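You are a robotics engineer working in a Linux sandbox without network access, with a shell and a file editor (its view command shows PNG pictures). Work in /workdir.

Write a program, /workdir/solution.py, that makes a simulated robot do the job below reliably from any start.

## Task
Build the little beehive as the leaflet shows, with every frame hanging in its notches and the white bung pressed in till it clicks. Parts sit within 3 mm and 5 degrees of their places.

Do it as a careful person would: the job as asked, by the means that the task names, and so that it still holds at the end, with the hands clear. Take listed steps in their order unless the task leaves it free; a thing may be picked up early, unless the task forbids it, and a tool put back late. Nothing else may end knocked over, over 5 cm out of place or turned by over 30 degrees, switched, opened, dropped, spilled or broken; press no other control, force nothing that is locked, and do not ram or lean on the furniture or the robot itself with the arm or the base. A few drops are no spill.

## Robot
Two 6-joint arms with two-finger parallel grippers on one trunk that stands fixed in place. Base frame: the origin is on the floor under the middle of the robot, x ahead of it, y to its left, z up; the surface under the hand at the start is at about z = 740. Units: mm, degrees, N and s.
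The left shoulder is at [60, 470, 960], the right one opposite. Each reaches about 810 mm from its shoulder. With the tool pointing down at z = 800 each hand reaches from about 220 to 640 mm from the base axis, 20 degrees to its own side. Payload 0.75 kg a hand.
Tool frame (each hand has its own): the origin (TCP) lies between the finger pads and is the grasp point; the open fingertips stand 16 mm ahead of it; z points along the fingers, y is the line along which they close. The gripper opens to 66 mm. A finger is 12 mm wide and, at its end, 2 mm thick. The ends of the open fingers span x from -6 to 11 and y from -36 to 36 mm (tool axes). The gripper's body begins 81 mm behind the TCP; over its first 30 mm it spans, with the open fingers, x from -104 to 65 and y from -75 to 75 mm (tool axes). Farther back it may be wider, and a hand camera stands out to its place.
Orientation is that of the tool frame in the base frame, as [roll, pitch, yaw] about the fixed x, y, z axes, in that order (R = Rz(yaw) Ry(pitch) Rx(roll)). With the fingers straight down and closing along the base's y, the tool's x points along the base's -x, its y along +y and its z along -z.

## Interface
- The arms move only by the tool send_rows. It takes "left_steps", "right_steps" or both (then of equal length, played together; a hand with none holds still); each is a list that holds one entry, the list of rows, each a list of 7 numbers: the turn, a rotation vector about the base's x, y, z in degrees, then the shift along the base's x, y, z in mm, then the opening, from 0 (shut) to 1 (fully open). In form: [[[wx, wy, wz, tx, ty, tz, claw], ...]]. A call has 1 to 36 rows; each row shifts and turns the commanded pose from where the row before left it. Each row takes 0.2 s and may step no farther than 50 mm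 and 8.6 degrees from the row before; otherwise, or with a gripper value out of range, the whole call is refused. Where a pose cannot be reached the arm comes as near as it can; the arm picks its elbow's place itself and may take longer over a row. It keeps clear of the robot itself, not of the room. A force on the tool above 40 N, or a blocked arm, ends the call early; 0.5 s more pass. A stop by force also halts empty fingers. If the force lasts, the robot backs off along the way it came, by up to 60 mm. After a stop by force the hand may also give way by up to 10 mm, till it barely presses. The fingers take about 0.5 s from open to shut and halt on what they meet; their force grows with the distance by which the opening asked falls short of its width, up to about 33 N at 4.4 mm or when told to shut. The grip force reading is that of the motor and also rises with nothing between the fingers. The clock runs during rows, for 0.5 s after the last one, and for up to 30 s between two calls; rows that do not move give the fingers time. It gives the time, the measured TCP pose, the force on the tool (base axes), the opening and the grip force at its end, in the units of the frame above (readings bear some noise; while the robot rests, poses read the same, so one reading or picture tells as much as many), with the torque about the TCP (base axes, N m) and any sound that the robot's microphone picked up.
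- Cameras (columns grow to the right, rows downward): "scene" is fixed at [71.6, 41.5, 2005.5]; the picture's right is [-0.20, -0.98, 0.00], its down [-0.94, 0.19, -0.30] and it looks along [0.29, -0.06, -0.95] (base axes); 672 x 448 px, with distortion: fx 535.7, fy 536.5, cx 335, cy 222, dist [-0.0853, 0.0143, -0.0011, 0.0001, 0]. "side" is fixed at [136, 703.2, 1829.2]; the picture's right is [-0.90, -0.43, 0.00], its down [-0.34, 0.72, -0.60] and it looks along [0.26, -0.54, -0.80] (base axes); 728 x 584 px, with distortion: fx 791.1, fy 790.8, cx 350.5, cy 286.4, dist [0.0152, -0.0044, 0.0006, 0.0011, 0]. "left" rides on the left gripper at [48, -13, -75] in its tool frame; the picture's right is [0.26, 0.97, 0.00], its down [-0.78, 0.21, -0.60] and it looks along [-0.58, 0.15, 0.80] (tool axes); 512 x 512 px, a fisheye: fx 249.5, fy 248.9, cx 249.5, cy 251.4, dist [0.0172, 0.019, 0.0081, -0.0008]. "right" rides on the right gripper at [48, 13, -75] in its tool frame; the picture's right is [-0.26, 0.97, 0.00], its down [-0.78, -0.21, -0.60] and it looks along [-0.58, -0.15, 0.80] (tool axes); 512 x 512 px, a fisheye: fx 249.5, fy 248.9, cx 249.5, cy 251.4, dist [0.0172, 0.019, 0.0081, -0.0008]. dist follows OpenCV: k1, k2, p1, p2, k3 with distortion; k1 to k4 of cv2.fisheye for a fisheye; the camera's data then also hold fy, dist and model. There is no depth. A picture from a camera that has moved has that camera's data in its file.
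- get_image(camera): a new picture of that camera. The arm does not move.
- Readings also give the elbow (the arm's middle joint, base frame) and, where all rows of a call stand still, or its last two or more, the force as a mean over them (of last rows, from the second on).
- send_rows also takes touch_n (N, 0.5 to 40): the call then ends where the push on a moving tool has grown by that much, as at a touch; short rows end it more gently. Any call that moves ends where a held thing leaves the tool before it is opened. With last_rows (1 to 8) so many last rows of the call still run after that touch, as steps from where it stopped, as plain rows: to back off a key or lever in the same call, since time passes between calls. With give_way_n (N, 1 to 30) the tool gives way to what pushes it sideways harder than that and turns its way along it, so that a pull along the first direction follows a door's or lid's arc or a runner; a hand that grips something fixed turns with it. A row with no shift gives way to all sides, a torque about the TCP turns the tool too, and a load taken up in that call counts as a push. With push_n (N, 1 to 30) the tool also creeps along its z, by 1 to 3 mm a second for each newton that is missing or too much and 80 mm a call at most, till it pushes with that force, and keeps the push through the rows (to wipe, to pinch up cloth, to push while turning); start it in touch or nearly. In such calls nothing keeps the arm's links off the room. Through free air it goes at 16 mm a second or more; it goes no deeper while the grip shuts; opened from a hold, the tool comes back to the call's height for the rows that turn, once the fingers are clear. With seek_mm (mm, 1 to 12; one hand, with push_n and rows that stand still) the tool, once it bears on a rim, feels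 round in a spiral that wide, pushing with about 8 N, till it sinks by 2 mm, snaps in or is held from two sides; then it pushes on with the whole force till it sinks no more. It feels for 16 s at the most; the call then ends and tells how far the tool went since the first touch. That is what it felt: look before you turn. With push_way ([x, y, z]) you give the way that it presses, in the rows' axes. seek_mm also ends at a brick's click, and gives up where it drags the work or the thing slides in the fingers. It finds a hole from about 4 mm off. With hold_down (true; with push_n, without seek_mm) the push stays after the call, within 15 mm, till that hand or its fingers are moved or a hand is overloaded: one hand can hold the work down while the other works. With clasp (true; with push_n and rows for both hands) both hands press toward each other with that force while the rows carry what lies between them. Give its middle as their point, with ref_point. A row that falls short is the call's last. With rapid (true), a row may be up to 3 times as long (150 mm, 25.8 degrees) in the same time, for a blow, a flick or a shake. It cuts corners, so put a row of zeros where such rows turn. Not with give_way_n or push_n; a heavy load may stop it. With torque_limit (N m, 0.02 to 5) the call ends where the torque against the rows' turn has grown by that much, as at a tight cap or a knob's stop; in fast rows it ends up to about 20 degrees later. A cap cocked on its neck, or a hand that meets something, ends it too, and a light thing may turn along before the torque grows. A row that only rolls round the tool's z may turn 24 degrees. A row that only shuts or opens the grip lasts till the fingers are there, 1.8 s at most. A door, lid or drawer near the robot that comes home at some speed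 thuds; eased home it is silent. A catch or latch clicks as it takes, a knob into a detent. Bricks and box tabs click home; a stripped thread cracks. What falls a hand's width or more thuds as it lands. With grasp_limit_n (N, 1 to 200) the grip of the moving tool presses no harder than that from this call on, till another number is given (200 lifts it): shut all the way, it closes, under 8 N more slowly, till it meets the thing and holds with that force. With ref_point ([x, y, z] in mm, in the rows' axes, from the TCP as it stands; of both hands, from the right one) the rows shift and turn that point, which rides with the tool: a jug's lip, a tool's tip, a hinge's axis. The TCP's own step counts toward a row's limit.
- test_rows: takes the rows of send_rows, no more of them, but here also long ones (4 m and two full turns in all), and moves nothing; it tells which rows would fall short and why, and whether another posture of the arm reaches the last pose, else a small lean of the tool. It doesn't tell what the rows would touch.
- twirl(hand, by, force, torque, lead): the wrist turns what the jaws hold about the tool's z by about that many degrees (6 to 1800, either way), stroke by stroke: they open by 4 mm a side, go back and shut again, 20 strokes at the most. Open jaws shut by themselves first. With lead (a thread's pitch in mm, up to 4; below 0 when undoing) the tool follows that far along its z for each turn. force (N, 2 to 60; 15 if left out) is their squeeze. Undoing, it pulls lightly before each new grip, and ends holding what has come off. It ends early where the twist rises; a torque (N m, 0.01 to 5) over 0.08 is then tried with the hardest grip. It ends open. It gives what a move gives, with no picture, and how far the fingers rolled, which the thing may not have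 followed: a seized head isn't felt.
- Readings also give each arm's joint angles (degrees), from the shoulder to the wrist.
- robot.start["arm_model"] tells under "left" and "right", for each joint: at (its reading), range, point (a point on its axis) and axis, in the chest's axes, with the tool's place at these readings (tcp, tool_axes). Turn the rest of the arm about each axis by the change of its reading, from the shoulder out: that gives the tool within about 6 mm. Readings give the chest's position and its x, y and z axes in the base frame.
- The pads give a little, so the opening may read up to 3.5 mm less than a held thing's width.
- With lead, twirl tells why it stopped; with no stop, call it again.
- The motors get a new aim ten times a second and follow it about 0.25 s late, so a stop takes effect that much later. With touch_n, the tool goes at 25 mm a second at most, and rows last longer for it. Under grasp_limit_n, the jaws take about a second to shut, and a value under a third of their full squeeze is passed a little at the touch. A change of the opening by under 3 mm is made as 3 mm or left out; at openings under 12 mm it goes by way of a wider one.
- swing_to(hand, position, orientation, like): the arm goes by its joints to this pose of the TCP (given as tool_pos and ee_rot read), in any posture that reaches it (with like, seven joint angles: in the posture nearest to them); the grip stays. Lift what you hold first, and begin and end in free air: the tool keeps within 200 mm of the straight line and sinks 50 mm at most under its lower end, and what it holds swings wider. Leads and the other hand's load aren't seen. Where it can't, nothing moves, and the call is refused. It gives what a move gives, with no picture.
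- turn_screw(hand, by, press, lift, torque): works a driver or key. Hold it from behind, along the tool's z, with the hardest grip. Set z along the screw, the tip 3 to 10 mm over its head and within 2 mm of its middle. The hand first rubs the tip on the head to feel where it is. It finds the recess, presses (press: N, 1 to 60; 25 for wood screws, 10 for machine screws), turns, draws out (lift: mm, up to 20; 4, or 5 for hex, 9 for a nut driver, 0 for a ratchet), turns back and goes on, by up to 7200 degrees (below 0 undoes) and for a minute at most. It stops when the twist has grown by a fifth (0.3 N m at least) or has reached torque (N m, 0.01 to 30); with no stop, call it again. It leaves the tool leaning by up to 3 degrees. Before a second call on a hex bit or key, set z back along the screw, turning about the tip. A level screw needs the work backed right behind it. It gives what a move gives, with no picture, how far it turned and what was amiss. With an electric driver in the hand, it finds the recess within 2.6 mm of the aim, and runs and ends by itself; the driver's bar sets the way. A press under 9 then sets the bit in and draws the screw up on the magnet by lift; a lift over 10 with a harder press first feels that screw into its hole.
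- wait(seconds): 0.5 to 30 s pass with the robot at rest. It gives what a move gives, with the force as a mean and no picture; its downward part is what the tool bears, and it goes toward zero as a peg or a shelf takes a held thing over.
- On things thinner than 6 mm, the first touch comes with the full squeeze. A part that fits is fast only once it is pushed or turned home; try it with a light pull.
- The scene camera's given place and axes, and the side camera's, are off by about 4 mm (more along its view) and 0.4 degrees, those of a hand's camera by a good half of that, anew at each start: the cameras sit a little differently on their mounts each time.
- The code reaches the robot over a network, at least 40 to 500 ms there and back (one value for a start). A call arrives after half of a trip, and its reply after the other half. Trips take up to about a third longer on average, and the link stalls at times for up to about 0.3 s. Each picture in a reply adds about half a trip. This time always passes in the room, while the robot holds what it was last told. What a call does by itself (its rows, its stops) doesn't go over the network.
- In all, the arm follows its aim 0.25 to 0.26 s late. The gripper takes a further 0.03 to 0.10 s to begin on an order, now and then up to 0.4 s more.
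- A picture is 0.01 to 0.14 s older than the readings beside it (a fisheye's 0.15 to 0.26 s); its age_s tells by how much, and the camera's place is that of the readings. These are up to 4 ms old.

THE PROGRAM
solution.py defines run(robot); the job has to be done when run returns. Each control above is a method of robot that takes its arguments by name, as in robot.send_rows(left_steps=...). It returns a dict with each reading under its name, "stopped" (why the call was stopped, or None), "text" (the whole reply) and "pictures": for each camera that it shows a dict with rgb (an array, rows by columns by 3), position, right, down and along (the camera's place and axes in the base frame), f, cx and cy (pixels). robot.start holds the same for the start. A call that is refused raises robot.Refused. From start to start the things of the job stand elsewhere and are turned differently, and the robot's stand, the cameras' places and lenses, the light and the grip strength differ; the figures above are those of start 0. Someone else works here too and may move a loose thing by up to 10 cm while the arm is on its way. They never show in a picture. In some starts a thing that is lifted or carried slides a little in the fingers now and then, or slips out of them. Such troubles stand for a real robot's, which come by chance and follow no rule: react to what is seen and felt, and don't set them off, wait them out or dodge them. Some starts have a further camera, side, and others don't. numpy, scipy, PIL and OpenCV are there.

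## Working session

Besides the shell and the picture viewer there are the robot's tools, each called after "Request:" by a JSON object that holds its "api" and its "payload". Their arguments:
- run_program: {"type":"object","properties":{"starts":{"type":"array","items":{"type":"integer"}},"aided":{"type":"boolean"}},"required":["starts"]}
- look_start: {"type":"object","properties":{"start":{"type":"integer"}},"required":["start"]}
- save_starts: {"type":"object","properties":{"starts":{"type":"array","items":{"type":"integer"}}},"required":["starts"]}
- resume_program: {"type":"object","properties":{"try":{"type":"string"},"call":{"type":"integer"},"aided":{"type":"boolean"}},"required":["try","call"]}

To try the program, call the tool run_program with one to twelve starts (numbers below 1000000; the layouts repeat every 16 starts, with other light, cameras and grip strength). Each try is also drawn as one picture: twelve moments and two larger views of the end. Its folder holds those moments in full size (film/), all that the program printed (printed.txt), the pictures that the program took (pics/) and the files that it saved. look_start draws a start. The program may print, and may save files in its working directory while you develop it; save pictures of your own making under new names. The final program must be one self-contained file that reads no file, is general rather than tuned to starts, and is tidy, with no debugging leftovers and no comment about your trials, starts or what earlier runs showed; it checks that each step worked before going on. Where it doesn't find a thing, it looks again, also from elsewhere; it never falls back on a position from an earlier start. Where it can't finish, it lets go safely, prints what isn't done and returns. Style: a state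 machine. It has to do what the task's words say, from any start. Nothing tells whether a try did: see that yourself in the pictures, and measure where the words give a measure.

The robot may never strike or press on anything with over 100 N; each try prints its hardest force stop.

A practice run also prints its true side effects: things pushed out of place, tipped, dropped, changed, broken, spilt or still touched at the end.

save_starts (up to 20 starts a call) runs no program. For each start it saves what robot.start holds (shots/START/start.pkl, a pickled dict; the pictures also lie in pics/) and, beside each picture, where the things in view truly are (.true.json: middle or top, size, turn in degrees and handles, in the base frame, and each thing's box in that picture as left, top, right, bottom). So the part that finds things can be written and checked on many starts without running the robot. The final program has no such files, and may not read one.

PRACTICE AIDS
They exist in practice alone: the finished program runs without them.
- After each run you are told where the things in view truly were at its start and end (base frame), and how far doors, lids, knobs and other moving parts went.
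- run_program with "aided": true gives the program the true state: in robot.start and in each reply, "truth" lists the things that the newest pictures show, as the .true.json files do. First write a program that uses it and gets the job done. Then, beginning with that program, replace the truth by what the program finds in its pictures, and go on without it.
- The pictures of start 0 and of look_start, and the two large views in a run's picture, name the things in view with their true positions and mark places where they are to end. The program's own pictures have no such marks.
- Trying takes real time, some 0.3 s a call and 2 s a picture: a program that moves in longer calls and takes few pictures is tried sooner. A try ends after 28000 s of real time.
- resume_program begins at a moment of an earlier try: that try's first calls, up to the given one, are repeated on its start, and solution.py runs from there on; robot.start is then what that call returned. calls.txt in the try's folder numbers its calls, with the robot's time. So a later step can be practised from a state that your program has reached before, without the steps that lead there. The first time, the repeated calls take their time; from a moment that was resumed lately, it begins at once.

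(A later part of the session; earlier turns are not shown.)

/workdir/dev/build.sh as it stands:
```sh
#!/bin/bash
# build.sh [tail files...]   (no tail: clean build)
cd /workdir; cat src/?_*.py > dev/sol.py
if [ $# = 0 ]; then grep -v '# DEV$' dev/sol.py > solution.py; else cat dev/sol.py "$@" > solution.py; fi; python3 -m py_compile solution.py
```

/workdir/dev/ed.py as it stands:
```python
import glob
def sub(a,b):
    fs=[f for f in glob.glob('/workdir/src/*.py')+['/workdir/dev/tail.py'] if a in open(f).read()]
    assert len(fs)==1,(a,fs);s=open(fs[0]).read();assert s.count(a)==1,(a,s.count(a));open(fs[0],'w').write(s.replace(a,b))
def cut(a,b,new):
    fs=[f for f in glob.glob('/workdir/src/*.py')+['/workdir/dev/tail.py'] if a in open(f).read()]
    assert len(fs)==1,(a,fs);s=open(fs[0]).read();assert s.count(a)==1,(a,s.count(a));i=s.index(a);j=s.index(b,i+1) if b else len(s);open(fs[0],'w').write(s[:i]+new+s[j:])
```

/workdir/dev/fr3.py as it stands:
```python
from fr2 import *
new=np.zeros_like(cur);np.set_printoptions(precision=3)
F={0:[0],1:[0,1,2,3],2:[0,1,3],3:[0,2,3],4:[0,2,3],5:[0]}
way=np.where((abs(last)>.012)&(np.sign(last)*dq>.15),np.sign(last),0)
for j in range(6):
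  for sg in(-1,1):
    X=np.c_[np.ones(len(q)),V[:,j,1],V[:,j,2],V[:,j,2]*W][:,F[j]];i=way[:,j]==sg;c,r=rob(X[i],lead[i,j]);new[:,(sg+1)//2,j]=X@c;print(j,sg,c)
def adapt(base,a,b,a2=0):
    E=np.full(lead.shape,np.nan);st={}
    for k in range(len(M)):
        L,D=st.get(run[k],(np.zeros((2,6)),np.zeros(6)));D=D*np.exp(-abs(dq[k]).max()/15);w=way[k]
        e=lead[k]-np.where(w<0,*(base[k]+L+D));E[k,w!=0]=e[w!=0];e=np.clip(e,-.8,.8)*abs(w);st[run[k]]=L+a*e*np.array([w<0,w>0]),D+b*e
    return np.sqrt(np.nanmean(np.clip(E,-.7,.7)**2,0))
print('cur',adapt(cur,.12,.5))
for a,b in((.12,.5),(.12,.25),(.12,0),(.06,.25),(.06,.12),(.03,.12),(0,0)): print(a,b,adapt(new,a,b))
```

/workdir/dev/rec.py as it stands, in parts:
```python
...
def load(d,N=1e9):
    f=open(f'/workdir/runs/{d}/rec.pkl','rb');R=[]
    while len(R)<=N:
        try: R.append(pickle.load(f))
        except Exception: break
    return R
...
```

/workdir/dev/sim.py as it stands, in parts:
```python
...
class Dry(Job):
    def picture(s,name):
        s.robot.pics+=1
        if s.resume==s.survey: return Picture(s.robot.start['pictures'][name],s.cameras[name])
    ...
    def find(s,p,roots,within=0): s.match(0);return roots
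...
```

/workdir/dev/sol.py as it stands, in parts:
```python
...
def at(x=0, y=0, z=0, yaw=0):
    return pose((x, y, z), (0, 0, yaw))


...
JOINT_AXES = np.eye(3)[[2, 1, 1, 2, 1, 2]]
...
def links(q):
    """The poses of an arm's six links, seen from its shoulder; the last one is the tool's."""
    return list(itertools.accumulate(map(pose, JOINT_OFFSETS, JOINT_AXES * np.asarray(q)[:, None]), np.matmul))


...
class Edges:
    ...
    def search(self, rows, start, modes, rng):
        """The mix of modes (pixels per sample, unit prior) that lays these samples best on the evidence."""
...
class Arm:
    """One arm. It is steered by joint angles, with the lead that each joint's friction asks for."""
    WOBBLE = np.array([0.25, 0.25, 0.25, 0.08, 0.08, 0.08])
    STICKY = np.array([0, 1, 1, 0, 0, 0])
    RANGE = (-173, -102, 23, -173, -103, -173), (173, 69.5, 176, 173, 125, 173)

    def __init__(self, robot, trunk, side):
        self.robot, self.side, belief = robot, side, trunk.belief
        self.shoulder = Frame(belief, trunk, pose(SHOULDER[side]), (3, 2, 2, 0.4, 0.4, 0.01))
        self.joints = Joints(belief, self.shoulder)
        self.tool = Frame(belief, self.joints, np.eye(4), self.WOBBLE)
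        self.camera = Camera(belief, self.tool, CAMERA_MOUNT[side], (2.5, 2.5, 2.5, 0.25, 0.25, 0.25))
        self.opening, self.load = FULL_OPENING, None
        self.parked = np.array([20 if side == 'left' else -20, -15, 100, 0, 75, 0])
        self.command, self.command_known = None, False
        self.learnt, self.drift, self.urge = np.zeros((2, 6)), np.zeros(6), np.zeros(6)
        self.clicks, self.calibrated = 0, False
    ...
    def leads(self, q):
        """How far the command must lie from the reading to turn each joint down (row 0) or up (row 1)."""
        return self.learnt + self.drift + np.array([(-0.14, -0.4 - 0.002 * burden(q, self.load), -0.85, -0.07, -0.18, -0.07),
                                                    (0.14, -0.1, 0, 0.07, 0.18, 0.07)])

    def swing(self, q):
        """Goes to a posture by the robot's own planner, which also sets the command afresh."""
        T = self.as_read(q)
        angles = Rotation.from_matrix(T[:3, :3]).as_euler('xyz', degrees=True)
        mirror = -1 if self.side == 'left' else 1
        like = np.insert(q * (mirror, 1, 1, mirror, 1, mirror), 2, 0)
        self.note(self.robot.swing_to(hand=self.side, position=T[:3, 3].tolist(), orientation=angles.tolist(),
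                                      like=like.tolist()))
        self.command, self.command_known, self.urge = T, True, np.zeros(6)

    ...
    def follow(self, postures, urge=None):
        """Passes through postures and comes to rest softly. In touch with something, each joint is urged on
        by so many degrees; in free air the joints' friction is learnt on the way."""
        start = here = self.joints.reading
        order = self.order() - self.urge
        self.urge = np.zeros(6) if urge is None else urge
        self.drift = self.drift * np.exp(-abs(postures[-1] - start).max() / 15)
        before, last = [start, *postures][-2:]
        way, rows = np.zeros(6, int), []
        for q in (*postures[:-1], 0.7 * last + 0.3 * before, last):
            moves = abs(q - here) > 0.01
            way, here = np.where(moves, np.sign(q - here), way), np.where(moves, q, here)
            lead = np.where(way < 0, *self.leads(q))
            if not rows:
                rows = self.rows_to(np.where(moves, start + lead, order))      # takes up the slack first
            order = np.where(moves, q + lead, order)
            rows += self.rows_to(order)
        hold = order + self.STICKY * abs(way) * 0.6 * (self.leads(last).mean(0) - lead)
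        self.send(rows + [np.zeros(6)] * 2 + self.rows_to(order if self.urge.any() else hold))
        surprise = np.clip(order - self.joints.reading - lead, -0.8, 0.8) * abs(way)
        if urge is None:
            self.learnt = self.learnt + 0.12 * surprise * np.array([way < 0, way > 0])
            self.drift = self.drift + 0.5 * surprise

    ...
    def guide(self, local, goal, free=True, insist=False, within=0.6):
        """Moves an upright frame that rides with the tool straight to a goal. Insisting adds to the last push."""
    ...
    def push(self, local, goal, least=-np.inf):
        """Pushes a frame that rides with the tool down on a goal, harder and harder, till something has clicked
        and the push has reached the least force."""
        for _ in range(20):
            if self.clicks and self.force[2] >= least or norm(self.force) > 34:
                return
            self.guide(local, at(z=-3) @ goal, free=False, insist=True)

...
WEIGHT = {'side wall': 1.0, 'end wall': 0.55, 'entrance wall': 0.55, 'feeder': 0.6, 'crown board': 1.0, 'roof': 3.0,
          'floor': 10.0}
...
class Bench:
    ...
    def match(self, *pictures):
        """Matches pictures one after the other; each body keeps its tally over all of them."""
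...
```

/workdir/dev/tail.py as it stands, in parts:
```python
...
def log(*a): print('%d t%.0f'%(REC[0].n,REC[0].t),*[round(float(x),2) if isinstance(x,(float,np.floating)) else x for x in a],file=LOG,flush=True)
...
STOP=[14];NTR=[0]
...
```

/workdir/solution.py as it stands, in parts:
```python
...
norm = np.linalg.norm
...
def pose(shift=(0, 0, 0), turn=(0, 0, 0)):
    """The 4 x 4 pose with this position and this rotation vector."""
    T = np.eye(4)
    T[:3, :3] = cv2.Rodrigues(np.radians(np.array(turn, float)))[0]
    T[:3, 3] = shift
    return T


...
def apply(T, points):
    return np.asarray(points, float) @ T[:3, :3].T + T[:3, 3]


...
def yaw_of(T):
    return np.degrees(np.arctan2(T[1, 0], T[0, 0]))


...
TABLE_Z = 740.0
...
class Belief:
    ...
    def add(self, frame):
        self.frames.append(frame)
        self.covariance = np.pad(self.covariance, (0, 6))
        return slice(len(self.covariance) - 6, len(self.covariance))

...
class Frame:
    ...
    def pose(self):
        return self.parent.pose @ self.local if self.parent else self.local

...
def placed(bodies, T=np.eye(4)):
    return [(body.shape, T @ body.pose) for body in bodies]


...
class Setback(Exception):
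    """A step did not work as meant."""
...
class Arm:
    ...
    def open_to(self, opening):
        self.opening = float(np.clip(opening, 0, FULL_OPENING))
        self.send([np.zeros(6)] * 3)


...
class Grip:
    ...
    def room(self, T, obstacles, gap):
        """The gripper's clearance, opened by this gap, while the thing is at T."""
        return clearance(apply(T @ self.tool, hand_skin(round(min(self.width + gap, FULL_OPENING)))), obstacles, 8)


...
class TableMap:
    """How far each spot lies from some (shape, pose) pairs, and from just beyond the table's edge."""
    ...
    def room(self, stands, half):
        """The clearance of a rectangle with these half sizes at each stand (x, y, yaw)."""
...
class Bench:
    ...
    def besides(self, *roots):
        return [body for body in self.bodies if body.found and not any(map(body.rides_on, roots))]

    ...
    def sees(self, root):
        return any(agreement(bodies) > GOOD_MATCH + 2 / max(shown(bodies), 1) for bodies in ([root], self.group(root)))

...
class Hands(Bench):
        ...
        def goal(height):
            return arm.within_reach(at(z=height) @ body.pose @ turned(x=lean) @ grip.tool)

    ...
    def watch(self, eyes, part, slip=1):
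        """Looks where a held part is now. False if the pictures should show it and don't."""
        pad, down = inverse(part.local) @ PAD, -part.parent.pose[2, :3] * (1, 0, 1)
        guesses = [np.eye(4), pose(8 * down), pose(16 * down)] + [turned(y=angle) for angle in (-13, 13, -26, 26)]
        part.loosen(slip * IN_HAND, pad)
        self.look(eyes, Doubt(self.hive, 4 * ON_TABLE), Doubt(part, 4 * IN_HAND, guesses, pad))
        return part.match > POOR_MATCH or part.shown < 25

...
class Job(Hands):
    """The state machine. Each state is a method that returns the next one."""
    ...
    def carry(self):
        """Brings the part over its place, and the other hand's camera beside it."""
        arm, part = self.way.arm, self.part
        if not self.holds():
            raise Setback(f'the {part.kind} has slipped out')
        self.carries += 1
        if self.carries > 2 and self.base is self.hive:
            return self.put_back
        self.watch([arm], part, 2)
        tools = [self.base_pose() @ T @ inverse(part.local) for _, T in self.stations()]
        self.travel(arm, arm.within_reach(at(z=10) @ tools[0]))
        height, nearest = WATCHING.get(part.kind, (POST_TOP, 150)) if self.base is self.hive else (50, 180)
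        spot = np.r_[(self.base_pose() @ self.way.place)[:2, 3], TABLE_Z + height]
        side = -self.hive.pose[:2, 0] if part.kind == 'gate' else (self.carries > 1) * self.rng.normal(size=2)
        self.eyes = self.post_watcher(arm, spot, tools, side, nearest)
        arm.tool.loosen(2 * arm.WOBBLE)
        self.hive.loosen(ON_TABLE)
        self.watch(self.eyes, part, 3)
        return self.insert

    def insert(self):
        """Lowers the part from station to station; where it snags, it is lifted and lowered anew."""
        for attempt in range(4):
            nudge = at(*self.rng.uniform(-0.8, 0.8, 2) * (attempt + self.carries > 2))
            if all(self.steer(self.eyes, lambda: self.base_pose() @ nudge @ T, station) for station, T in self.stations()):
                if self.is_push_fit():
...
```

```bash
cd /workdir/dev; export OMP_NUM_THREADS=1; python3 - <<'E'
from ed import *
cut("        return self.learnt + self.drift + np.array([(-0.14","    def swing(",'''        chain, weight = np.array(links(q)), WEIGHT.get(self.load.kind, 0.3) if self.load else 0
        outward = np.cross((0, 0, -0.01), np.einsum('nij,nj->ni', chain[:, :3, :3], JOINT_AXES))
        wrist, tool = (((end - chain)[:, :3, 3] * outward).sum(1) for end in chain[-2:])
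        return self.learnt + self.drift + self.FRICTION - wrist * self.ARM_SAG - tool * self.HAND_SAG * (1 + weight / 2)

''')
sub("""    STICKY = np.array([0, 1, 1, 0, 0, 0])
""","""    STICKY = np.array([0, 1, 1, 0, 0, 0])
    FRICTION = np.array([(-0.1, -0.41, -0.5, -0.05, -0.11, -0.06), (0.1, 0.45, 0.48, 0.05, 0.11, 0.06)])
    # More lead for each 100 mm of lever by which the wrist and the tool weigh on a joint.
    ARM_SAG = np.array([(0, 0.355, 0, 0, 0, 0), (0, 0.11, 0.15, 0, 0, 0)])
    HAND_SAG = np.array([(0, 0.094, 0.035, 0.22, 0.11, 0), (0, 0.04, 0.026, 0.22, 0.12, 0)])
""")
sub("self.learnt + 0.12 * surprise","self.learnt + 0.08 * surprise")
sub("self.drift + 0.5 * surprise","self.drift + 0.25 * surprise")
E
./build.sh dev/tail.py; python3 fr3.py | grep -A1 cur;  python3 fr2.py | cut -d' ' -f1-6 | grep " 0.15 " | tr '\n' ';'; grep -n "leads\|burden" sim.py | cut -c1-220; ./lg 021_start138 344 460 | cut -c1-112 | sed -E 's/ tilt.*//'
```

```text
24:            od=joints_for(inverse(pose(SHOULDER[h]))@s.C[h]);dn,up=arm.leads(s.q[h])-arm.learnt-arm.drift;s.q[h]=np.clip(s.q[h],od-up,od-dn)
344 plan 1 [484.5 64.8 -103.5]
344 == take feeder right grip [2.8 .0 89.0]
362 == carry feeder
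367 == insert feeder
371 z140 [-.6 -.6 .2 -.3 -.1 .1] hand [-1.2 -.5 -.1] Fz 2.7 T-B [-.1 .0 -1.2]
374 z106 [-.4 .4 -.1 -.1 -.1 -.0] hand [-1.3 -.3 -.2] Fz -3.2 T-B [.4 -.1 .1]
378 z70 [.5 .3 .5 .0 -.3 .0] hand [-1.3 -.2 -.2] Fz -2.1 T-B [.1 .2 -.5]
384 z11 [-.9 -1.2 .7 -.4 .0 -.1] hand [-1.0 -.5 -.2] Fz -.2 T-B [-.2 -.3 -.7]
390 z11 [-1.3 .6 -1.2 -.2 .1 -.3] hand [-.9 -.7 .0] Fz -.8 T-B [-.2 .4 -.8]
396 z11 [-1.2 -1.1 -.8 -.4 .0 .2] hand [-.8 -.8 .1] Fz -.3 T-B [-.5 -.2 -.2]
401 z11 [-.4 -.2 1.2 -.3 .0 .1] hand [-.8 -.9 .1] Fz -.9 T-B [-.6 .4 -1.2]
404 z-0 [2.9 -2.3 5.6 -.4 -.5 -.3] hand [-.8 -1.0 .3] Fz 5.6 T-B [-.1 -.2 -.6]
407 z-0 [4.0 -2.7 5.5 -.4 -.7 -.3] hand [-.8 -.9 .5] Fz 11.7 T-B [-.4 .2 -.5]
410 z-0 [3.7 -2.5 5.2 -.3 -1.1 -.2] hand [-.8 -1.0 .5] Fz 15.0 T-B [-.9 .3 -.2]
415 z140 [1.2 .5 -.6 .1 -.9 .2] hand [-1.1 -.9 -.2] Fz -.7 T-B [.2 .6 -.4]
418 z106 [.7 -.8 .7 -.3 -.3 .0] hand [-1.2 -.6 -.3] Fz -1.6 T-B [-.1 .6 -.7]
424 z70 [1.0 -1.6 2.4 -.1 -.2 -.1] hand [-1.3 -.4 -.4] Fz -2.9 T-B [.2 .4 -.4]
429 z70 [-1.5 -.2 -.2 -.0 .7 -.2] hand [-1.2 -.4 -.0] Fz -1.5 T-B [.8 .3 .2]
435 z11 [-1.3 -.2 -.1 .1 .3 -.3] hand [-1.0 -.6 -.1] Fz -1.4 T-B [-.4 .4 -.9]
438 z11 [.2 -.6 .2 -.1 .0 -.4] hand [-.8 -.8 -.1] Fz .8 T-B [-.2 .9 -.2]
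444 z11 [.3 -1.2 -.4 -.2 -.2 -.0] hand [-.8 -.9 -.1] Fz -1.0 T-B [-.3 .4 -.6]
450 z11 [.0 .6 -.6 .4 -.2 -.2] hand [-.8 -1.1 -.1] Fz -.3 T-B [-.4 .8 -.4]
453 z-0 [.8 -1.5 1.1 -.4 .1 .0] hand [-.6 -1.1 -.1] Fz 1.2 T-B [-.8 .9 -1.1]
453 == release feeder
456 == check feeder
459 CHECK feeder [.4 -1.1 1.2 .7 .7 .2] T-B [-1.0 1.4 -1.2]
459 == choose feeder
460 plan 1 [484.8 65.3 -103.3]
460 == take excluder left grip [-.0 -4.9 5.6]Traceback (most recent call last):
  File "/workdir/dev/fr3.py", line 1, in <module>
    from fr2 import *
  File "/workdir/dev/fr2.py", line 14, in <module>
    cur=np.array([Arm.leads(types.SimpleNamespace(learnt=0,drift=0,load=types.SimpleNamespace(kind=m['kind']) if m['kind'] and m['kind']!='floor' else None),m['q']) for m in M])
                  ~~~~~~~~~^^^^^^^^^^^^^^^^^^^^^^^^^^^^^^^^^^^^^^^^^^^^^^^^^^^^^^^^^^^^^^^^^^^^^^^^^^^^^^^^^^^^^^^^^^^^^^^^^^^^^^^^^^^^^^^^^^^^^^^^^^^^^^^^^^^^^^^^^
  File "/workdir/dev/sol.py", line 1008, in leads
    return self.learnt + self.drift + self.FRICTION - wrist * self.ARM_SAG - tool * self.HAND_SAG * (1 + weight / 2)
                                      ^^^^^^^^^^^^^
AttributeError: 'types.SimpleNamespace' object has no attribute 'FRICTION'
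Traceback (most recent call last):
  File "/workdir/dev/fr2.py", line 14, in <module>
    cur=np.array([Arm.leads(types.SimpleNamespace(learnt=0,drift=0,load=types.SimpleNamespace(kind=m['kind']) if m['kind'] and m['kind']!='floor' else None),m['q']) for m in M])
                  ~~~~~~~~~^^^^^^^^^^^^^^^^^^^^^^^^^^^^^^^^^^^^^^^^^^^^^^^^^^^^^^^^^^^^^^^^^^^^^^^^^^^^^^^^^^^^^^^^^^^^^^^^^^^^^^^^^^^^^^^^^^^^^^^^^^^^^^^^^^^^^^^^^
  File "/workdir/dev/sol.py", line 1008, in leads
    return self.learnt + self.drift + self.FRICTION - wrist * self.ARM_SAG - tool * self.HAND_SAG * (1 + weight / 2)
                                      ^^^^^^^^^^^^^
AttributeError: 'types.SimpleNamespace' object has no attribute 'FRICTION'
```

```bash
cd /workdir/dev; export OMP_NUM_THREADS=1; sed -i 's/SimpleNamespace(learnt=0,/SimpleNamespace(FRICTION=Arm.FRICTION,ARM_SAG=Arm.ARM_SAG,HAND_SAG=Arm.HAND_SAG,learnt=0,/' fr2.py; python3 fr3.py | tail -8 | sed -n '1,2p';  python3 fr2.py | cut -d' ' -f1-6 | grep " 0.15 " | tr '\n' ';'; cat mv.py | cut -c1-250; grep -c . ../runs/021_start133/calls.txt; ./jl 021_start133 893 905 | cut -c1-160
```

```text
cur [ 0.114  0.199  0.279  0.225  0.225  0.257]
0.12 0.5 [ 0.114  0.199  0.278  0.225  0.225  0.257]
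0 -1 0.15 928 now 0.01±0.08;0 1 0.15 948 now -0.01±0.08;1 -1 0.15 343 now -0.01±0.17;1 1 0.15 631 now -0.02±0.16;2 -1 0.15 1186 now -0.03±0.23;2 1 0.15 1219 now -0.02±0.23;3 -1 0.15 1967 now 0.01±0.16;3 1 0.15 2194 now -0.01±0.16;4 -1 0.15 1643 now 0.02±0.19;4 1 0.15 1846 now -0.01±0.22;5 -1 0.15 1894 now 0.01±0.20;5 1 0.15 1827 now -0.01±0.20;"""jumps of things that no hand is at, and slips in the hand"""
from sn import *
import glob,re,multiprocessing as mp
def f(p):
    d=p.split('/')[-2];last={};o=[];st={int(m[1]):m[2] for m in re.finditer(r'(\d+) t\d+ == (\w+ \w+)',open(p).read())};cur=''
    fh=open(f'/workdir/runs/{d}/rec.pkl','rb')
    for n in range(len(index(d))-1):
        k,kw,r=pickle.load(fh);cur=st.get(n-1,cur)
        if isinstance(r,str): continue
        for t in r.get('truth',[]):
            k=t['name'];c=np.array(t['centre'])
            if k not in TRUE or TRUE[k][0] in('frame','side wall'): continue
            kind=TRUE[k][0]
            if cur.startswith('take '+kind.split()[0]) or kind=='floor' and cur.startswith('slide') or cur.startswith('draw_near '+kind.split()[0]): last[k]=None if kind!='floor' else c;continue
            if k in last and last[k] is None: continue
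            if k in last and norm(c-last[k])>6: o.append(f'{n}({cur.split()[0]}):{kind}{(c-last[k])[:2]}')
            last[k]=c
    return d,o
for d,o in mp.Pool(2).map(f,sorted(sum((glob.glob(f'/workdir/runs/{a}/log.txt') for a in sys.argv[1:]),[]))):
    if o: print(d,*o[:8])
965
893 8 do [.32 1.11 -1.72 -1.04 2.52] dq [.19 .09 -1.36 -.90 2.55] lead [.23 -1.03 -.62 -.29 .13] [-3 -3 -1] 66.1
895 3 do [.00 .00 .00 .00 .00] dq [.00 .00 .00 .00 .00] lead [.23 -1.03 -.62 -.29 .13] [-1 -3 0] .0
896 10 do [-.61 2.02 3.13 -.31 -4.71] dq [-.19 1.93 2.81 -.50 -4.58] lead [-.19 -.94 -.30 -.10 -.00] [-2 -1 0] .0
897 6 do [-.14 .00 .00 .38 -.05] dq [-.08 -.04 .07 .20 -.08] lead [-.25 -.91 -.37 .09 .02] [-3 -4 0] .0
898 7 do [.01 .66 .74 -.37 -1.14] dq [-.18 .88 .58 -.18 -1.03] lead [-.06 -1.12 -.21 -.10 -.09] [1 3 1] .0
899 6 do [.45 -.01 .02 -.24 .02] dq [.03 .02 -.02 -.01 -.05] lead [.35 -1.15 -.17 -.33 -.02] [3 3 1] .0
900 6 do [.13 -.01 .03 -.17 .16] dq [.08 .00 -.05 .00 .03] lead [.40 -1.17 -.10 -.50 .10] [0 -2 0] .0
901 6 do [-.40 .02 2.77 -.05 -3.83] dq [.11 -1.15 2.28 -.65 -2.80] lead [-.11 -.00 .39 .10 -.92] [0 3 16] .0
902 7 do [-.10 2.76 -2.58 .76 2.40] dq [-.07 .84 -1.49 .34 1.66] lead [-.14 1.91 -.69 .52 -.18] [-14 -13 18] .0
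903 7 do [-.04 .69 -.03 .22 -.17] dq [-.02 .33 -.62 .12 .67] lead [-.16 2.27 -.10 .62 -1.02] [-15 -15 21] .0
904 6 do [-.09 -.02 2.20 .12 -2.00] dq [.05 -.61 .96 -.38 -1.31] lead [-.30 2.87 1.14 1.12 -1.71] [2 3 1] .0
905 1 do [.23 .37 .17 -.11 -.12] dq [.12 -.05 .13 -.26 -.22] lead [-.01 -1.35 -.43 .06 -.09] [1 -3 4] 66.1
[-66.79 14.78 85.53 22.98 40.92 -36.13]
```

```bash
cd /workdir/dev; export OMP_NUM_THREADS=1; python3 - <<'E'
from ed import *
sub("self.guide(local, at(z=-3) @ goal, free=False, insist=True)","self.guide(local, at(z=(self.tool.pose @ local - goal)[2, 3] - 3) @ goal, free=False, insist=True)")
import glob,re,numpy as np
for p in sorted(glob.glob('../runs/01[1-9]*/log.txt')+glob.glob('../runs/02*/log.txt')):
    o='';st='';last=np.zeros(3)
    for l in open(p):
        m=re.match(r'(\d+) t\d+ == (\w+) (\w+)',l)
        if m: st=m[2]+' '+m[3];last=np.zeros(3) if m[2]=='take' else last
        if 'TROUBLE' in l and 'left the tool' in l: o+=f' [{l.split()[0]} {st} LEFT]'
        m=re.search(r'hand \[([^\]]*)\]',l)
        if m:
            h=np.array(m[1].split(),float)
            if len(h)==3:
                if (abs(h-last)>(3.5,3.5,5)).any(): o+=f' {l.split()[0]}:{st.split()[1]}{(h-last).round().astype(int)}'
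                last=h
    if o: print(p.split('/')[2],re.sub(' +',' ',o)[:260])
E
```

```text
011_start1  [36 slide_hive side LEFT]
011_start4  171:end[13 8 0] 222:entrance[2 4 0] 337:gate[0 4 3]
011_start6  163:side[1 5 0]
012_start4  683:crown[1 5 0]
013_start48  [203 slide_hive end LEFT]
013_start49  88:side[13 10 0] 199:end[6 8 0] 253:end[-9 5 0] 329:end[-4 -1 1] 368:end[4 0 1] 382:end[3 2 5] 385:end[-7 -3 0] 413:end[ 3 -6 15] 422:end[-10 2 0] 460:end[-9 3 0] 497:end[ 0 -4 9] 509:end[-8 2 0]
013_start62  637:gate[1 5 1]
014_start55  487:feeder[ 4 -2 0] 496:feeder[-4 3 0] 536:feeder[ 5 -1 4] 549:feeder[-4 3 0] 678:feeder[ 0 0 -12] 1046:frame[-2 4 13] 1052:frame[ 0 -1 9]
017_start75  [206 slide_hive end LEFT]
017_start76  324:entrance[1 4 0]
020_start110  835:roof[-4 -4 5] 839:roof[ 4 3 -2]
020_start117  1046:roof[-2 4 4] 1285:roof[0 0 5] 1480:roof[-4 -3 3] 1484:roof[ 4 2 -1] 1528:roof[-6 -4 2] 1531:roof[6 3 0]
020_start97  686:crown[1 5 3] 846:roof[-5 -6 2] 851:roof[5 4 0] 860:roof[-6 -6 2] 865:roof[5 5 0] 874:roof[-4 -3 3] 877:roof[4 3 0] 884:roof[-4 -3 3] 897:roof[ 5 3 -1] 906:roof[-5 -3 3] 911:roof[4 3 0] 920:roof[-4 -3 3] 924:roof[ 4 3 -1] 930:roof[-4 -2 3] 955:roof[ 3 -4 -
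020_start99  421:excluder[2 5 2]
021_start133  588:feeder[1 4 1]
021_start137  79:side[ 3 5 -4] 136:side[ 2 6 -4] 820:roof[2 4 0]
021_start138  192:end[3 4 1] 254:entrance[1 4 1] 846:roof[4 5 0]
021_start139  437:feeder[1 4 2] 480:excluder[ 0 0 10] 729:crown[2 6 0]
021_start140  675:excluder[1 0 6]
021_start143  900:crown[-1 0 8] 914:crown[0 0 6]
```

```bash
cd /workdir/dev; grep -h -B1 "== insert" ../runs/021*/log.txt | grep look | grep -o "flo[0-9.]*" | sort | uniq -c | tr '\n' ' '; echo; grep -h -B1 "steer" ../runs/021*/log.txt | grep look | grep -o "flo[0-9.]*" | sort | uniq -c | tr '\n' ' '; echo; sed -n 1,200p sim.py | cut -c1-240
```

```text
      7 flo.6      42 flo.7     109 flo.8      14 flo.9 
     51 flo.6     326 flo.7     682 flo.8     100 flo.9 
"""kinematic dry run of the whole job: sim.py layouts..."""
import sys,os,pickle,time,multiprocessing as mp,traceback
sys.path[:0]=['/workdir','/workdir/dev'];os.makedirs('/tmp/sim',exist_ok=True);os.chdir('/workdir/dev')
import fit0
os.chdir('/tmp/sim')
import solution as S
from solution import *
os.chdir('/workdir/dev')
KIND={'side':'side wall','end':'end wall','entrance':'entrance wall','crown':'crown board'}
LEAF=[(741,-156,-8),(742,10,-4),(721,-3,4),(683,-54,9),(699,-123,-7),(718,-39,-1),(712,110,2),(804,-63,1),(732,-91,2),(749,89,9),(752,87,-6),(727,-57,16),(742,-120,12),(692,-24,1),(722,-50,1),(761,17,-2)]
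def seg(a,b,n=8): return np.linspace(a,b,n)
class Fake:
    class Refused(Exception): pass
    def __init__(s,n): s.start=pickle.load(open(f'../shots/{n%32}/start.pkl','rb'));s.r={k:v for k,v in s.start.items() if k!='pictures'};s.r['stopped']=None;s.r['text']='';s.C={};s.q={};s.n=0;s.t=0;s.truth=None;s.hits={}
    def out(s,h):
        T=pose(SHOULDER[h])@links(s.q[h])[-1];s.r[h+'_tool_pos']=T[:3,3];s.r[h+'_ee_rot']=Rotation.from_matrix(T[:3,:3]).as_euler('xyz',degrees=True);s.n+=1;return dict(s.r)
    def swing_to(s,hand,position,orientation,like):
        s.C[hand]=pose(position,Rotation.from_euler('xyz',orientation,degrees=True).as_rotvec(degrees=True));s.q[hand]=joints_for(inverse(pose(SHOULDER[hand]))@s.C[hand]);return s.out(hand)
    def send_rows(s,**kw):
        h='left' if 'left_steps' in kw else 'right';J=s.J;arm=[a for a in J.arms if a.side==h][0];rows=kw[h+'_steps'][0]
        B=J.besides(arm.tool);o=J.other(arm);OL=[pose(SHOULDER[o.side])@L for L in links(s.q[o.side])]
        for row in rows:
            p=s.C[h][:3,3]+row[3:6];s.C[h]=pose(turn=row[:3])@s.C[h];s.C[h][:3,3]=p;s.t+=.2
            od=joints_for(inverse(pose(SHOULDER[h]))@s.C[h]);dn,up=arm.leads(s.q[h])-arm.learnt-arm.drift;s.q[h]=np.clip(s.q[h],od-up,od-dn)
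            L=[pose(SHOULDER[h])@L for L in links(s.q[h])];P=apply(L[-1],hand_skin(round(max(arm.opening,arm.width))))
            hit=lambda k,c:s.hits.__setitem__(k,min(s.hits.get(k,99),round(c)))
            if clearance(P,placed(B),0)<-1:
                for b in B:
                    c=clearance(P,placed([b]),0)
                    if c<-1: hit(f'{s.state}:{J.part and J.part.kind}:hand-{b.kind}',c)
            d=norm(np.vstack([seg(L[2][:3,3],L[3][:3,3]),seg(L[3][:3,3],L[5][:3,3])[:5]])[:,None]-np.vstack([seg(OL[2][:3,3],OL[3][:3,3]),seg(OL[3][:3,3],OL[5][:3,3])[:5]]),axis=2).min()
            if d<130: hit(f'{s.state}:arms',d-130)
            c=clearance(P,[(shape_of('hand'),OL[-1])],15)
            if c<15: hit(f'{s.state}:{J.part and J.part.kind}:hands',c)
        w=rows[-1][6]*66;s.r[h+'_gripper_width']=w if w>0 else s.held;s.t+=.7
        s.r['heard']='snap' if s.state=='insert' else ''
        return s.out(h)
class Dry(Job):
    def picture(s,name):
        s.robot.pics+=1
        if s.resume==s.survey: return Picture(s.robot.start['pictures'][name],s.cameras[name])
    def match(s,p):
        for b in s.bodies: b.shown,b.match=100,.9
    def look(s,eyes,*a): s.robot.pics+=len(eyes);s.match(0);eyes[0].calibrated=True
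    def find(s,p,roots,within=0): s.match(0);return roots
    def shut_on(s,arm,body,grip): s.robot.held=grip.width-.5;Job.shut_on(s,arm,body,grip)
    def press(s): s.robot.held=0;return Job.press(s)
def job(n):
    t0=time.process_time();R=Fake(n);R.pics=0;S.REC[0]=R;S.LOG=open(f'/tmp/sim/{n}.txt','w');S.NTR[0]=0;J=R.J=Dry(R);out=[]
    for a in J.arms: a.camera.checked=True
    W=[(KIND.get(k,k),T) for k,T in fit0.world(fit0.truth(n%32))]
    for b in J.bodies:
        b.found=True
        if b.kind=='leaflet': b.local=at(*LEAF[n%16][:2],0,LEAF[n%16][2])@rest_pose('leaflet')
        elif not b.parent: b.local=[T for k,T in W if k==b.kind][0]
    rng=np.random.default_rng(n)
    if n>=32:
        for i in range(1000):
            b=J.body(rng.choice(MOVE));T=at(*rng.uniform(-100,100,2)*.8)@b.pose@at(yaw=rng.uniform(-25,25));known=cv2.convexHull(np.vstack([outline(*t) for t in placed(J.besides())]))[:,0]
            if norm((T-b.pose)[:2,3])>50 and TableMap(placed(J.besides(b)),known).room(np.array([[*apply(T,b.shape.bounds.mean(0))[:2],yaw_of(T)]]),np.ptp(b.shape.bounds,axis=0)[:2]/2)[0]>12: out.append(f'[{b.kind} {(T-b.pose)[:2,3]}]');b.l
    def st(J,state):
        R.state=k=state.__name__;dev_state(J,state)
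        if k=='take': out.append('%s%s%.0f%s%s'%(J.part.kind[:3],J.way.arm.side[0].upper(),np.degrees(np.arccos(-J.way.grip.tool[2,2])),'/%d'%J.way.lean if J.way.lean else '','v%d'%J.way.slide if J.way.slide else ''))
        if k in('set_aside','draw_near'): out.append(k.upper())
        if k=='slide_hive': out.append('(%.0f,%.0f,%.0f)'%tuple(J.routes[0][-1]-J.routes[0][0]))
    def tr(J,t): out.append(f'<{R.state}: {t}>');dev_trouble(J,t)
    S.dev_match=lambda *a:0;S.dev_state=st;S.dev_trouble=tr;S.print=lambda *a,**k:print(*a,**k) if k else 0
    try: J.run()
    except RuntimeError: pass
    except Exception: out.append(traceback.format_exc()[-350:])
    return f"{n}: {len(J.fitted)} done t{R.t:.0f} cpu{time.process_time()-t0:.0f} "+' '.join(o for o in out if os.environ.get('V') or o[0] in '<[SD')+(f'\n     HITS {R.hits}' if R.hits else '')
MOVE=os.environ.get('MOVE','floor,feeder,bung,crown board,roof').split(',')
if __name__=='__main__':
    for r in mp.Pool(2).imap(job,[int(a) for a in sys.argv[1:]]): print(r,flush=True)
```

```bash
cd /workdir/dev; export OMP_NUM_THREADS=1; python3 - <<'E'
from ed import *
sub("""        self.watch(self.eyes, part, 3)
        return self.insert
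""","""        self.watch(self.eyes, part, 3)
        if self.base and self.base.shown > 50 and not self.sees(self.base):
            for name in (self.eyes[0].side, *self.fixed_cameras):
                if self.find(self.picture(name), [self.base], 150, least=2.6):
                    break
            raise Setback(f'the {self.base.kind} is not where it was')
        return self.insert
""")
E
cat > chaos.py <<'E'

# ---- self-made troubles, to exercise the recovery paths
STOP[0]=45;_state=dev_state;_steer=dev_steer;DONE=set();G=[None]
def shove(J,b):
    g=G[0]
    for i in range(300):
        T=at(*g.uniform(-75,75,2))@b.pose@at(yaw=g.uniform(-20,20))
        if norm((T-b.pose)[:2,3])>35 and TableMap(placed(J.besides(b,*(a.tool for a in J.arms))),J.table).room(np.array([[*apply(T,b.shape.bounds.mean(0))[:2],yaw_of(T)]]),np.ptp(b.shape.bounds,axis=0)[:2]/2)[0]>10:
            log('TROUBLE CHAOS shove',b.kind,(T-b.pose)[:2,3]);b.local=T;return
def drop(arm):
    log('TROUBLE CHAOS drop',arm.load.kind);arm.open_to(arm.width+6);arm.open_to(0)
    if arm.width<1: arm.command_known=False;raise Setback('left the tool')
def once(key,p):
    if key in DONE: return False
    DONE.add(key);return G[0].random()<p
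def dev_state(J,state):
    if G[0] is None: G[0]=np.random.default_rng(int(abs(J.robot.start['left_tool_pos'][0])*10))
    _state(J,state)
    if state.__name__=='take' and once(('t',J.part.kind),P_SHOVE): shove(J,J.part.root)
_carry=Job.carry
def carry(J):
    if once(('d',J.part.kind),P_DROP*(.3 if 'wall' in J.part.kind else 1)): drop(J.way.arm)
    if J.base is J.hive and once(('h',J.part.kind),P_HIVE): shove(J,J.hive)
    return _carry(J)
Job.carry=carry
def dev_steer(J,arm,goal):
    _steer(J,arm,goal)
    if 8<goal[2,3]-TABLE_Z-J.way.place[2,3]%TABLE_Z<60 and once(('s',J.part.kind),P_SEAT): drop(arm)
P_SHOVE,P_DROP,P_HIVE,P_SEAT=.25,.35,.12,.15
E
./build.sh dev/tail.py dev/chaos.py; python3 -c "
import sys;sys.path.insert(0,'/workdir');import os;os.chdir('/tmp/sim');import solution"; cp ../solution.py /tmp/chaos_sol.py; ./build.sh dev/tail.py; python3 sim.py 3 11 | cut -c1-200; cp /tmp/chaos_sol.py ../solution.py
```

```text
3: 14 done t770 cpu44 <press: the right arm is at the end of its reach>
     HITS {'press:bung:hand-bung': -6, 'press:bung:hand-crown board': -4, 'press:bung:hand-feeder': -4, 'press:bung:hand-end wall': -5, 'press:bung:hand-excluder': -3, 'press:bung:hand-floor': -5, 'pr
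11: 14 done t858 cpu44 <press: the right arm is at the end of its reach>
     HITS {'press:bung:hand-bung': -7, 'press:bung:hand-crown board': -8, 'press:bung:hand-side wall': -5, 'press:bung:hand-frame': -4, 'press:bung:hand-excluder': -4, 'press:bung:hand-feeder': -5, 'p
```

```bash
cd /workdir/dev; export OMP_NUM_THREADS=1; python3 - <<'E'
from ed import *
sub("""            self.guide(local, at(z=(self.tool.pose @ local - goal)[2, 3] - 3) @ goal, free=False, insist=True)""","""            height = (self.tool.pose @ local - goal)[2, 3]
            self.guide(local, at(z=max(height - 3, -5)) @ goal, free=False, insist=True)""")
E
./build.sh dev/tail.py dev/chaos.py
```

```text
(no output)
```

Request:
{"api": "run_program", "payload": {"starts": [147,148,150,152,154,155], "aided": true}}

```text
start 147: the program ran to its end; ended at 1646 s after 858 calls; force stops 0; side effects: none; picture: runs/022_start147/film.png
truly, at the start (base frame, mm): hive floor middle [489.0, -54.0, 809.0], turned -85.0 degrees; notched side wall middle [531.0, 281.0, 798.0], turned -90.0 degrees; notched side wall middle [583.0, 281.0, 798.0], turned -90.0 degrees; end wall middle [479.0, 213.0, 798.0], turned -90.0 degrees; entrance wall middle [475.0, 349.0, 798.0], turned -90.0 degrees; wax frame middle [331.0, 352.0, 808.0], turned -78.0 degrees; wax frame middle [341.0, 309.0, 808.0], turned -78.0 degrees; wax frame middle [350.0, 267.0, 808.0], turned -78.0 degrees; wax frame middle [360.0, 224.0, 808.0], turned -78.0 degrees; queen excluder middle [369.0, 181.0, 802.0], turned -78.0 degrees; candy feeder middle [325.0, -167.0, 782.0], turned 128.0 degrees; entrance gate middle [281.0, 57.0, 770.0], turned -68.0 degrees; crown board middle [312.0, -415.0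, 751.0], turned -80.0 degrees; hive roof middle [512.0, -428.0, 768.0], turned 90.0 degrees; feed hole bung middle [298.0, -258.0, 750.0], turned -82.0 degrees; frame cradle middle [350.0, 267.0, 791.0], turned -78.0 degrees
truly, at the end (base frame, mm): hive floor middle [441.0, -6.0, 809.0], turned -116.0 degrees; notched side wall middle [376.0, 4.0, 802.0], turned -116.0 degrees; crown board middle [433.0, -23.0, 863.0], turned -116.0 degrees; hive roof middle [432.0, -24.0, 876.0], turned 64.0 degrees
Setback: left the tool
Setback: left the tool
Setback: the floor is not where it was
Setback: the roof does not go in
The hive is built.

start 148: the program ran to its end; ended at 1784 s after 991 calls; force stops 0; side effects: none; picture: runs/022_start148/film.png
truly, at the start (base frame, mm): hive floor middle [453.0, -60.0, 809.0], turned -96.0 degrees; notched side wall middle [544.0, 282.0, 798.0], turned -90.0 degrees; notched side wall middle [596.0, 282.0, 798.0], turned -90.0 degrees; end wall middle [492.0, 214.0, 798.0], turned -90.0 degrees; entrance wall middle [488.0, 350.0, 798.0], turned -90.0 degrees; wax frame middle [357.0, 411.0, 808.0], turned -81.0 degrees; wax frame middle [364.0, 368.0, 808.0], turned -81.0 degrees; wax frame middle [370.0, 324.0, 808.0], turned -81.0 degrees; wax frame middle [377.0, 281.0, 808.0], turned -81.0 degrees; queen excluder middle [384.0, 237.0, 802.0], turned -81.0 degrees; candy feeder middle [615.0, -144.0, 782.0], turned -19.0 degrees; entrance gate middle [291.0, 70.0, 770.0], turned -103.0 degrees; crown board middle [333.0, -414.0, 751.0], turned -99.0 degrees; hive roof middle [549.0, -406.0, 768.0], turned -95.0 degrees; feed hole bung middle [626.0, 51.0, 750.0], turned 5.0 degrees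; frame cradle middle [370.0, 324.0, 791.0], turned -81.0 degrees
truly, at the end (base frame, mm): hive floor middle [426.0, -43.0, 809.0], turned -113.0 degrees; notched side wall middle [476.0, -86.0, 802.0], turned -113.0 degrees; notched side wall middle [361.0, -39.0, 802.0], turned -113.0 degrees; end wall middle [376.0, -161.0, 802.0], turned -23.0 degrees; entrance wall middle [462.0, 40.0, 802.0], turned 157.0 degrees; wax frame middle [448.0, 10.0, 809.0], turned -112.0 degrees; wax frame middle [409.0, -85.0, 809.0], turned -112.0 degrees; queen excluder middle [400.0, -108.0, 803.0], turned -112.0 degrees; candy feeder middle [389.0, -132.0, 794.0], turned -113.0 degrees; entrance gate middle [467.0, 52.0, 778.0], turned 157.0 degrees; crown board middle [419.0, -63.0, 863.0], turned -113.0 degrees; hive roof middle [419.0, -61.0, 876.0], turned -113.0 degrees; feed hole bung middle [389.0, -132.0, 862.0], turned -11.0 degrees; frame cradle middle [370.0, 324.0, 791.0], turned -81.0 degrees
Setback: the floor is not where it was
Setback: the end wall has moved
Setback: the entrance wall has moved
Setback: left the tool
Setback: the floor is not where it was
Setback: the bung is not where it was
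Setback: left the tool
Setback: the roof has moved
Setback: left the tool
The hive is built.

start 150: the program ran to its end; ended at 1628 s after 897 calls; force stops 0; side effects: none; picture: runs/022_start150/film.png
truly, at the start (base frame, mm): hive floor middle [529.0, -8.0, 809.0], turned -120.0 degrees; notched side wall middle [604.0, 336.0, 798.0], turned -87.0 degrees; notched side wall middle [656.0, 339.0, 798.0], turned -87.0 degrees; end wall middle [556.0, 265.0, 798.0], turned -87.0 degrees; entrance wall middle [544.0, 400.0, 798.0], turned -87.0 degrees; wax frame middle [407.0, 383.0, 808.0], turned -99.0 degrees; wax frame middle [400.0, 340.0, 808.0], turned -99.0 degrees; wax frame middle [393.0, 296.0, 808.0], turned -99.0 degrees; wax frame middle [387.0, 253.0, 808.0], turned -99.0 degrees; queen excluder middle [380.0, 209.0, 802.0], turned -99.0 degrees; candy feeder middle [333.0, -95.0, 782.0], turned 165.0 degrees; entrance gate middle [325.0, 122.0, 770.0], turned -87.0 degrees; crown board middle [374.0, -360.0, 751.0], turned -99.0 degrees; hive roof middle [586.0, -350.0, 768.0], turned -81.0 degrees; feed hole bung middle [325.0, 4.0, 750.0], turned 79.0 degrees; frame cradle middle [393.0, 296.0, 791.0], turned -99.0 degrees
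truly, at the end (base frame, mm): hive floor middle [475.0, 61.0, 809.0], turned -119.0 degrees; notched side wall middle [412.0, 74.0, 802.0], turned -119.0 degrees; end wall middle [414.0, -51.0, 802.0], turned -29.0 degrees; entrance wall middle [520.0, 140.0, 802.0], turned 151.0 degrees; wax frame middle [506.0, 109.0, 809.0], turned -120.0 degrees; wax frame middle [487.0, 81.0, 809.0], turned -120.0 degrees; wax frame middle [471.0, 51.0, 809.0], turned -120.0 degrees; wax frame middle [454.0, 21.0, 809.0], turned -120.0 degrees; queen excluder middle [442.0, 1.0, 803.0], turned -119.0 degrees; candy feeder middle [428.0, -25.0, 794.0], turned 61.0 degrees; crown board middle [466.0, 43.0, 863.0], turned -119.0 degrees; hive roof middle [465.0, 44.0, 876.0], turned -119.0 degrees; feed hole bung middle [429.0, -24.0, 862.0], turned 63.0 degrees; frame cradle middle [393.0, 296.0, 791.0], turned -99.0 degrees
Setback: left the tool
Setback: left the tool
Setback: left the tool
Setback: the excluder has moved
Setback: the excluder has moved
Setback: left the tool
Setback: the floor is not where it was
Setback: the crown board has moved
Setback: left the tool
The hive is built.

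start 152: the program ran to its end; ended at 1058 s after 524 calls; force stops 0; side effects: none; picture: runs/022_start152/film.png
truly, at the start (base frame, mm): hive floor middle [538.0, -3.0, 809.0], turned -90.0 degrees; notched side wall middle [570.0, 350.0, 798.0], turned -82.0 degrees; notched side wall middle [621.0, 357.0, 798.0], turned -82.0 degrees; end wall middle [527.0, 275.0, 798.0], turned -82.0 degrees; entrance wall middle [505.0, 410.0, 798.0], turned -82.0 degrees; wax frame middle [388.0, 371.0, 808.0], turned -96.0 degrees; wax frame middle [384.0, 327.0, 808.0], turned -96.0 degrees; wax frame middle [379.0, 284.0, 808.0], turned -96.0 degrees; wax frame middle [374.0, 240.0, 808.0], turned -96.0 degrees; queen excluder middle [369.0, 196.0, 802.0], turned -96.0 degrees; candy feeder middle [374.0, -111.0, 782.0], turned 173.0 degrees; entrance gate middle [386.0, 56.0, 770.0], turned -105.0 degrees; crown board middle [363.0, -338.0, 751.0], turned 88.0 degrees; hive roof middle [574.0, -363.0, 768.0], turned -72.0 degrees; feed hole bung middle [658.0, 114.0, 750.0], turned -129.0 degrees; small parts block middle [389.0, 27.0, 753.0], turned -105.0 degrees
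truly, at the end (base frame, mm): hive floor middle [518.0, 66.0, 809.0], turned -104.0 degrees; notched side wall middle [575.0, 32.0, 802.0], turned -104.0 degrees; notched side wall middle [454.0, 61.0, 802.0], turned -104.0 degrees; end wall middle [488.0, -58.0, 802.0], turned -14.0 degrees; entrance wall middle [540.0, 153.0, 802.0], turned 166.0 degrees; wax frame middle [388.0, 371.0, 808.0], turned -96.0 degrees; wax frame middle [384.0, 327.0, 808.0], turned -96.0 degrees; wax frame middle [379.0, 284.0, 808.0], turned -96.0 degrees; wax frame middle [374.0, 240.0, 808.0], turned -97.0 degrees; queen excluder middle [501.0, 1.0, 803.0], turned -103.0 degrees; candy feeder middle [495.0, -27.0, 794.0], turned -104.0 degrees; entrance gate middle [543.0, 166.0, 778.0], turned 166.0 degrees; crown board middle [363.0, -338.0, 751.0], turned 88.0 degrees; hive roof middle [574.0, -363.0, 768.0], turned -72.0 degrees; feed hole bung middle [658.0, 114.0, 750.0], turned -129.0 degrees; frame cradle middle [379.0, 284.0, 791.0], turned -96.0 degrees
Setback: the side wall is not where it was
Setback: left the tool
Setback: left the tool
Setback: the excluder has moved
Setback: the fingers missed the excluder
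Setback: left the tool
Setback: the frame has moved
Setback: no hand reaches the frame
Setback: no hand reaches the frame
Not fitted: frame, frame, frame, frame, crown board, bung, roof

start 154: the program ran to its end; ended at 1675 s after 892 calls; force stops 0; side effects: none; picture: runs/022_start154/film.png
truly, at the start (base frame, mm): hive floor middle [565.0, 0.0, 809.0], turned -112.0 degrees; notched side wall middle [597.0, 335.0, 798.0], turned -78.0 degrees; notched side wall middle [648.0, 346.0, 798.0], turned -78.0 degrees; end wall middle [560.0, 258.0, 798.0], turned -78.0 degrees; entrance wall middle [528.0, 390.0, 798.0], turned -78.0 degrees; wax frame middle [360.0, 446.0, 808.0], turned -78.0 degrees; wax frame middle [369.0, 403.0, 808.0], turned -78.0 degrees; wax frame middle [379.0, 360.0, 808.0], turned -78.0 degrees; wax frame middle [388.0, 317.0, 808.0], turned -78.0 degrees; queen excluder middle [397.0, 274.0, 802.0], turned -78.0 degrees; candy feeder middle [363.0, -122.0, 782.0], turned 69.0 degrees; entrance gate middle [363.0, 114.0, 770.0], turned -105.0 degrees; crown board middle [401.0, -416.0, 751.0], turned 87.0 degrees; hive roof middle [586.0, -324.0, 768.0], turned -89.0 degrees; feed hole bung middle [400.0, -198.0, 750.0], turned -97.0 degrees; small parts block middle [366.0, 85.0, 753.0], turned -105.0 degrees
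truly, at the end (base frame, mm): hive floor middle [476.0, 39.0, 809.0], turned -112.0 degrees; notched side wall middle [526.0, -3.0, 802.0], turned -112.0 degrees; notched side wall middle [412.0, 45.0, 802.0], turned -112.0 degrees; end wall middle [428.0, -78.0, 802.0], turned -22.0 degrees; entrance wall middle [512.0, 123.0, 802.0], turned 158.0 degrees; wax frame middle [498.0, 94.0, 809.0], turned -112.0 degrees; wax frame middle [487.0, 61.0, 809.0], turned -112.0 degrees; wax frame middle [473.0, 31.0, 809.0], turned -112.0 degrees; queen excluder middle [452.0, -24.0, 803.0], turned -112.0 degrees; candy feeder middle [439.0, -50.0, 794.0], turned 68.0 degrees; entrance gate middle [517.0, 135.0, 778.0], turned 158.0 degrees; crown board middle [469.0, 20.0, 863.0], turned -112.0 degrees; hive roof middle [469.0, 21.0, 876.0], turned -113.0 degrees; frame cradle middle [379.0, 360.0, 791.0], turned -78.0 degrees
Setback: the side wall is not where it was
Setback: left the tool
Setback: the entrance wall has moved
Setback: left the tool
Setback: left the tool
Setback: left the tool
Setback: left the tool
Setback: the roof has moved
The hive is built.

start 155: the program ran to its end; ended at 1080 s after 531 calls; force stops 0; side effects: none; picture: runs/022_start155/film.png
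truly, at the start (base frame, mm): hive floor middle [539.0, -76.0, 809.0], turned -88.0 degrees; notched side wall middle [559.0, 253.0, 798.0], turned -84.0 degrees; notched side wall middle [611.0, 259.0, 798.0], turned -84.0 degrees; end wall middle [515.0, 180.0, 798.0], turned -84.0 degrees; entrance wall middle [496.0, 315.0, 798.0], turned -84.0 degrees; wax frame middle [373.0, 365.0, 808.0], turned -92.0 degrees; wax frame middle [372.0, 321.0, 808.0], turned -92.0 degrees; wax frame middle [370.0, 277.0, 808.0], turned -92.0 degrees; wax frame middle [369.0, 233.0, 808.0], turned -92.0 degrees; queen excluder middle [368.0, 189.0, 802.0], turned -92.0 degrees; candy feeder middle [355.0, -133.0, 782.0], turned 13.0 degrees; entrance gate middle [378.0, 35.0, 770.0], turned -92.0 degrees; crown board middle [369.0, -429.0, 751.0], turned -82.0 degrees; hive roof middle [569.0, -453.0, 768.0], turned 81.0 degrees; feed hole bung middle [344.0, -275.0, 750.0], turned 102.0 degrees; frame cradle middle [370.0, 277.0, 791.0], turned -92.0 degrees
truly, at the end (base frame, mm): hive floor middle [512.0, -38.0, 809.0], turned 57.0 degrees; notched side wall middle [472.0, 14.0, 802.0], turned 57.0 degrees; notched side wall middle [575.0, -56.0, 802.0], turned 57.0 degrees; end wall middle [582.0, 68.0, 802.0], turned -33.0 degrees; entrance wall middle [462.0, -114.0, 802.0], turned -33.0 degrees; wax frame middle [373.0, 365.0, 808.0], turned -92.0 degrees; wax frame middle [372.0, 321.0, 808.0], turned -92.0 degrees; wax frame middle [370.0, 277.0, 808.0], turned -92.0 degrees; wax frame middle [369.0, 233.0, 808.0], turned -92.0 degrees; queen excluder middle [368.0, 189.0, 802.0], turned -92.0 degrees; candy feeder middle [371.0, -128.0, 766.0], turned 49.0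 degrees; entrance gate middle [455.0, -125.0, 778.0], turned -34.0 degrees; crown board middle [369.0, -429.0, 751.0], turned -82.0 degrees; hive roof middle [569.0, -453.0, 768.0], turned 81.0 degrees; feed hole bung middle [344.0, -275.0, 750.0], turned 102.0 degrees
Setback: left the tool
Setback: the right arm stopped: stopped in row 11 (right hand): the held thing left the tool; the commanded pose is now the measured one
Setback: the gate has moved
Setback: the floor is not where it was
Setback: left the tool
Setback: the feeder is nowhere to be seen
Setback: the feeder is not where it was
Setback: the feeder is nowhere to be seen
Not fitted: feeder, excluder, frame, frame, frame, frame, crown board, bung, roof
```

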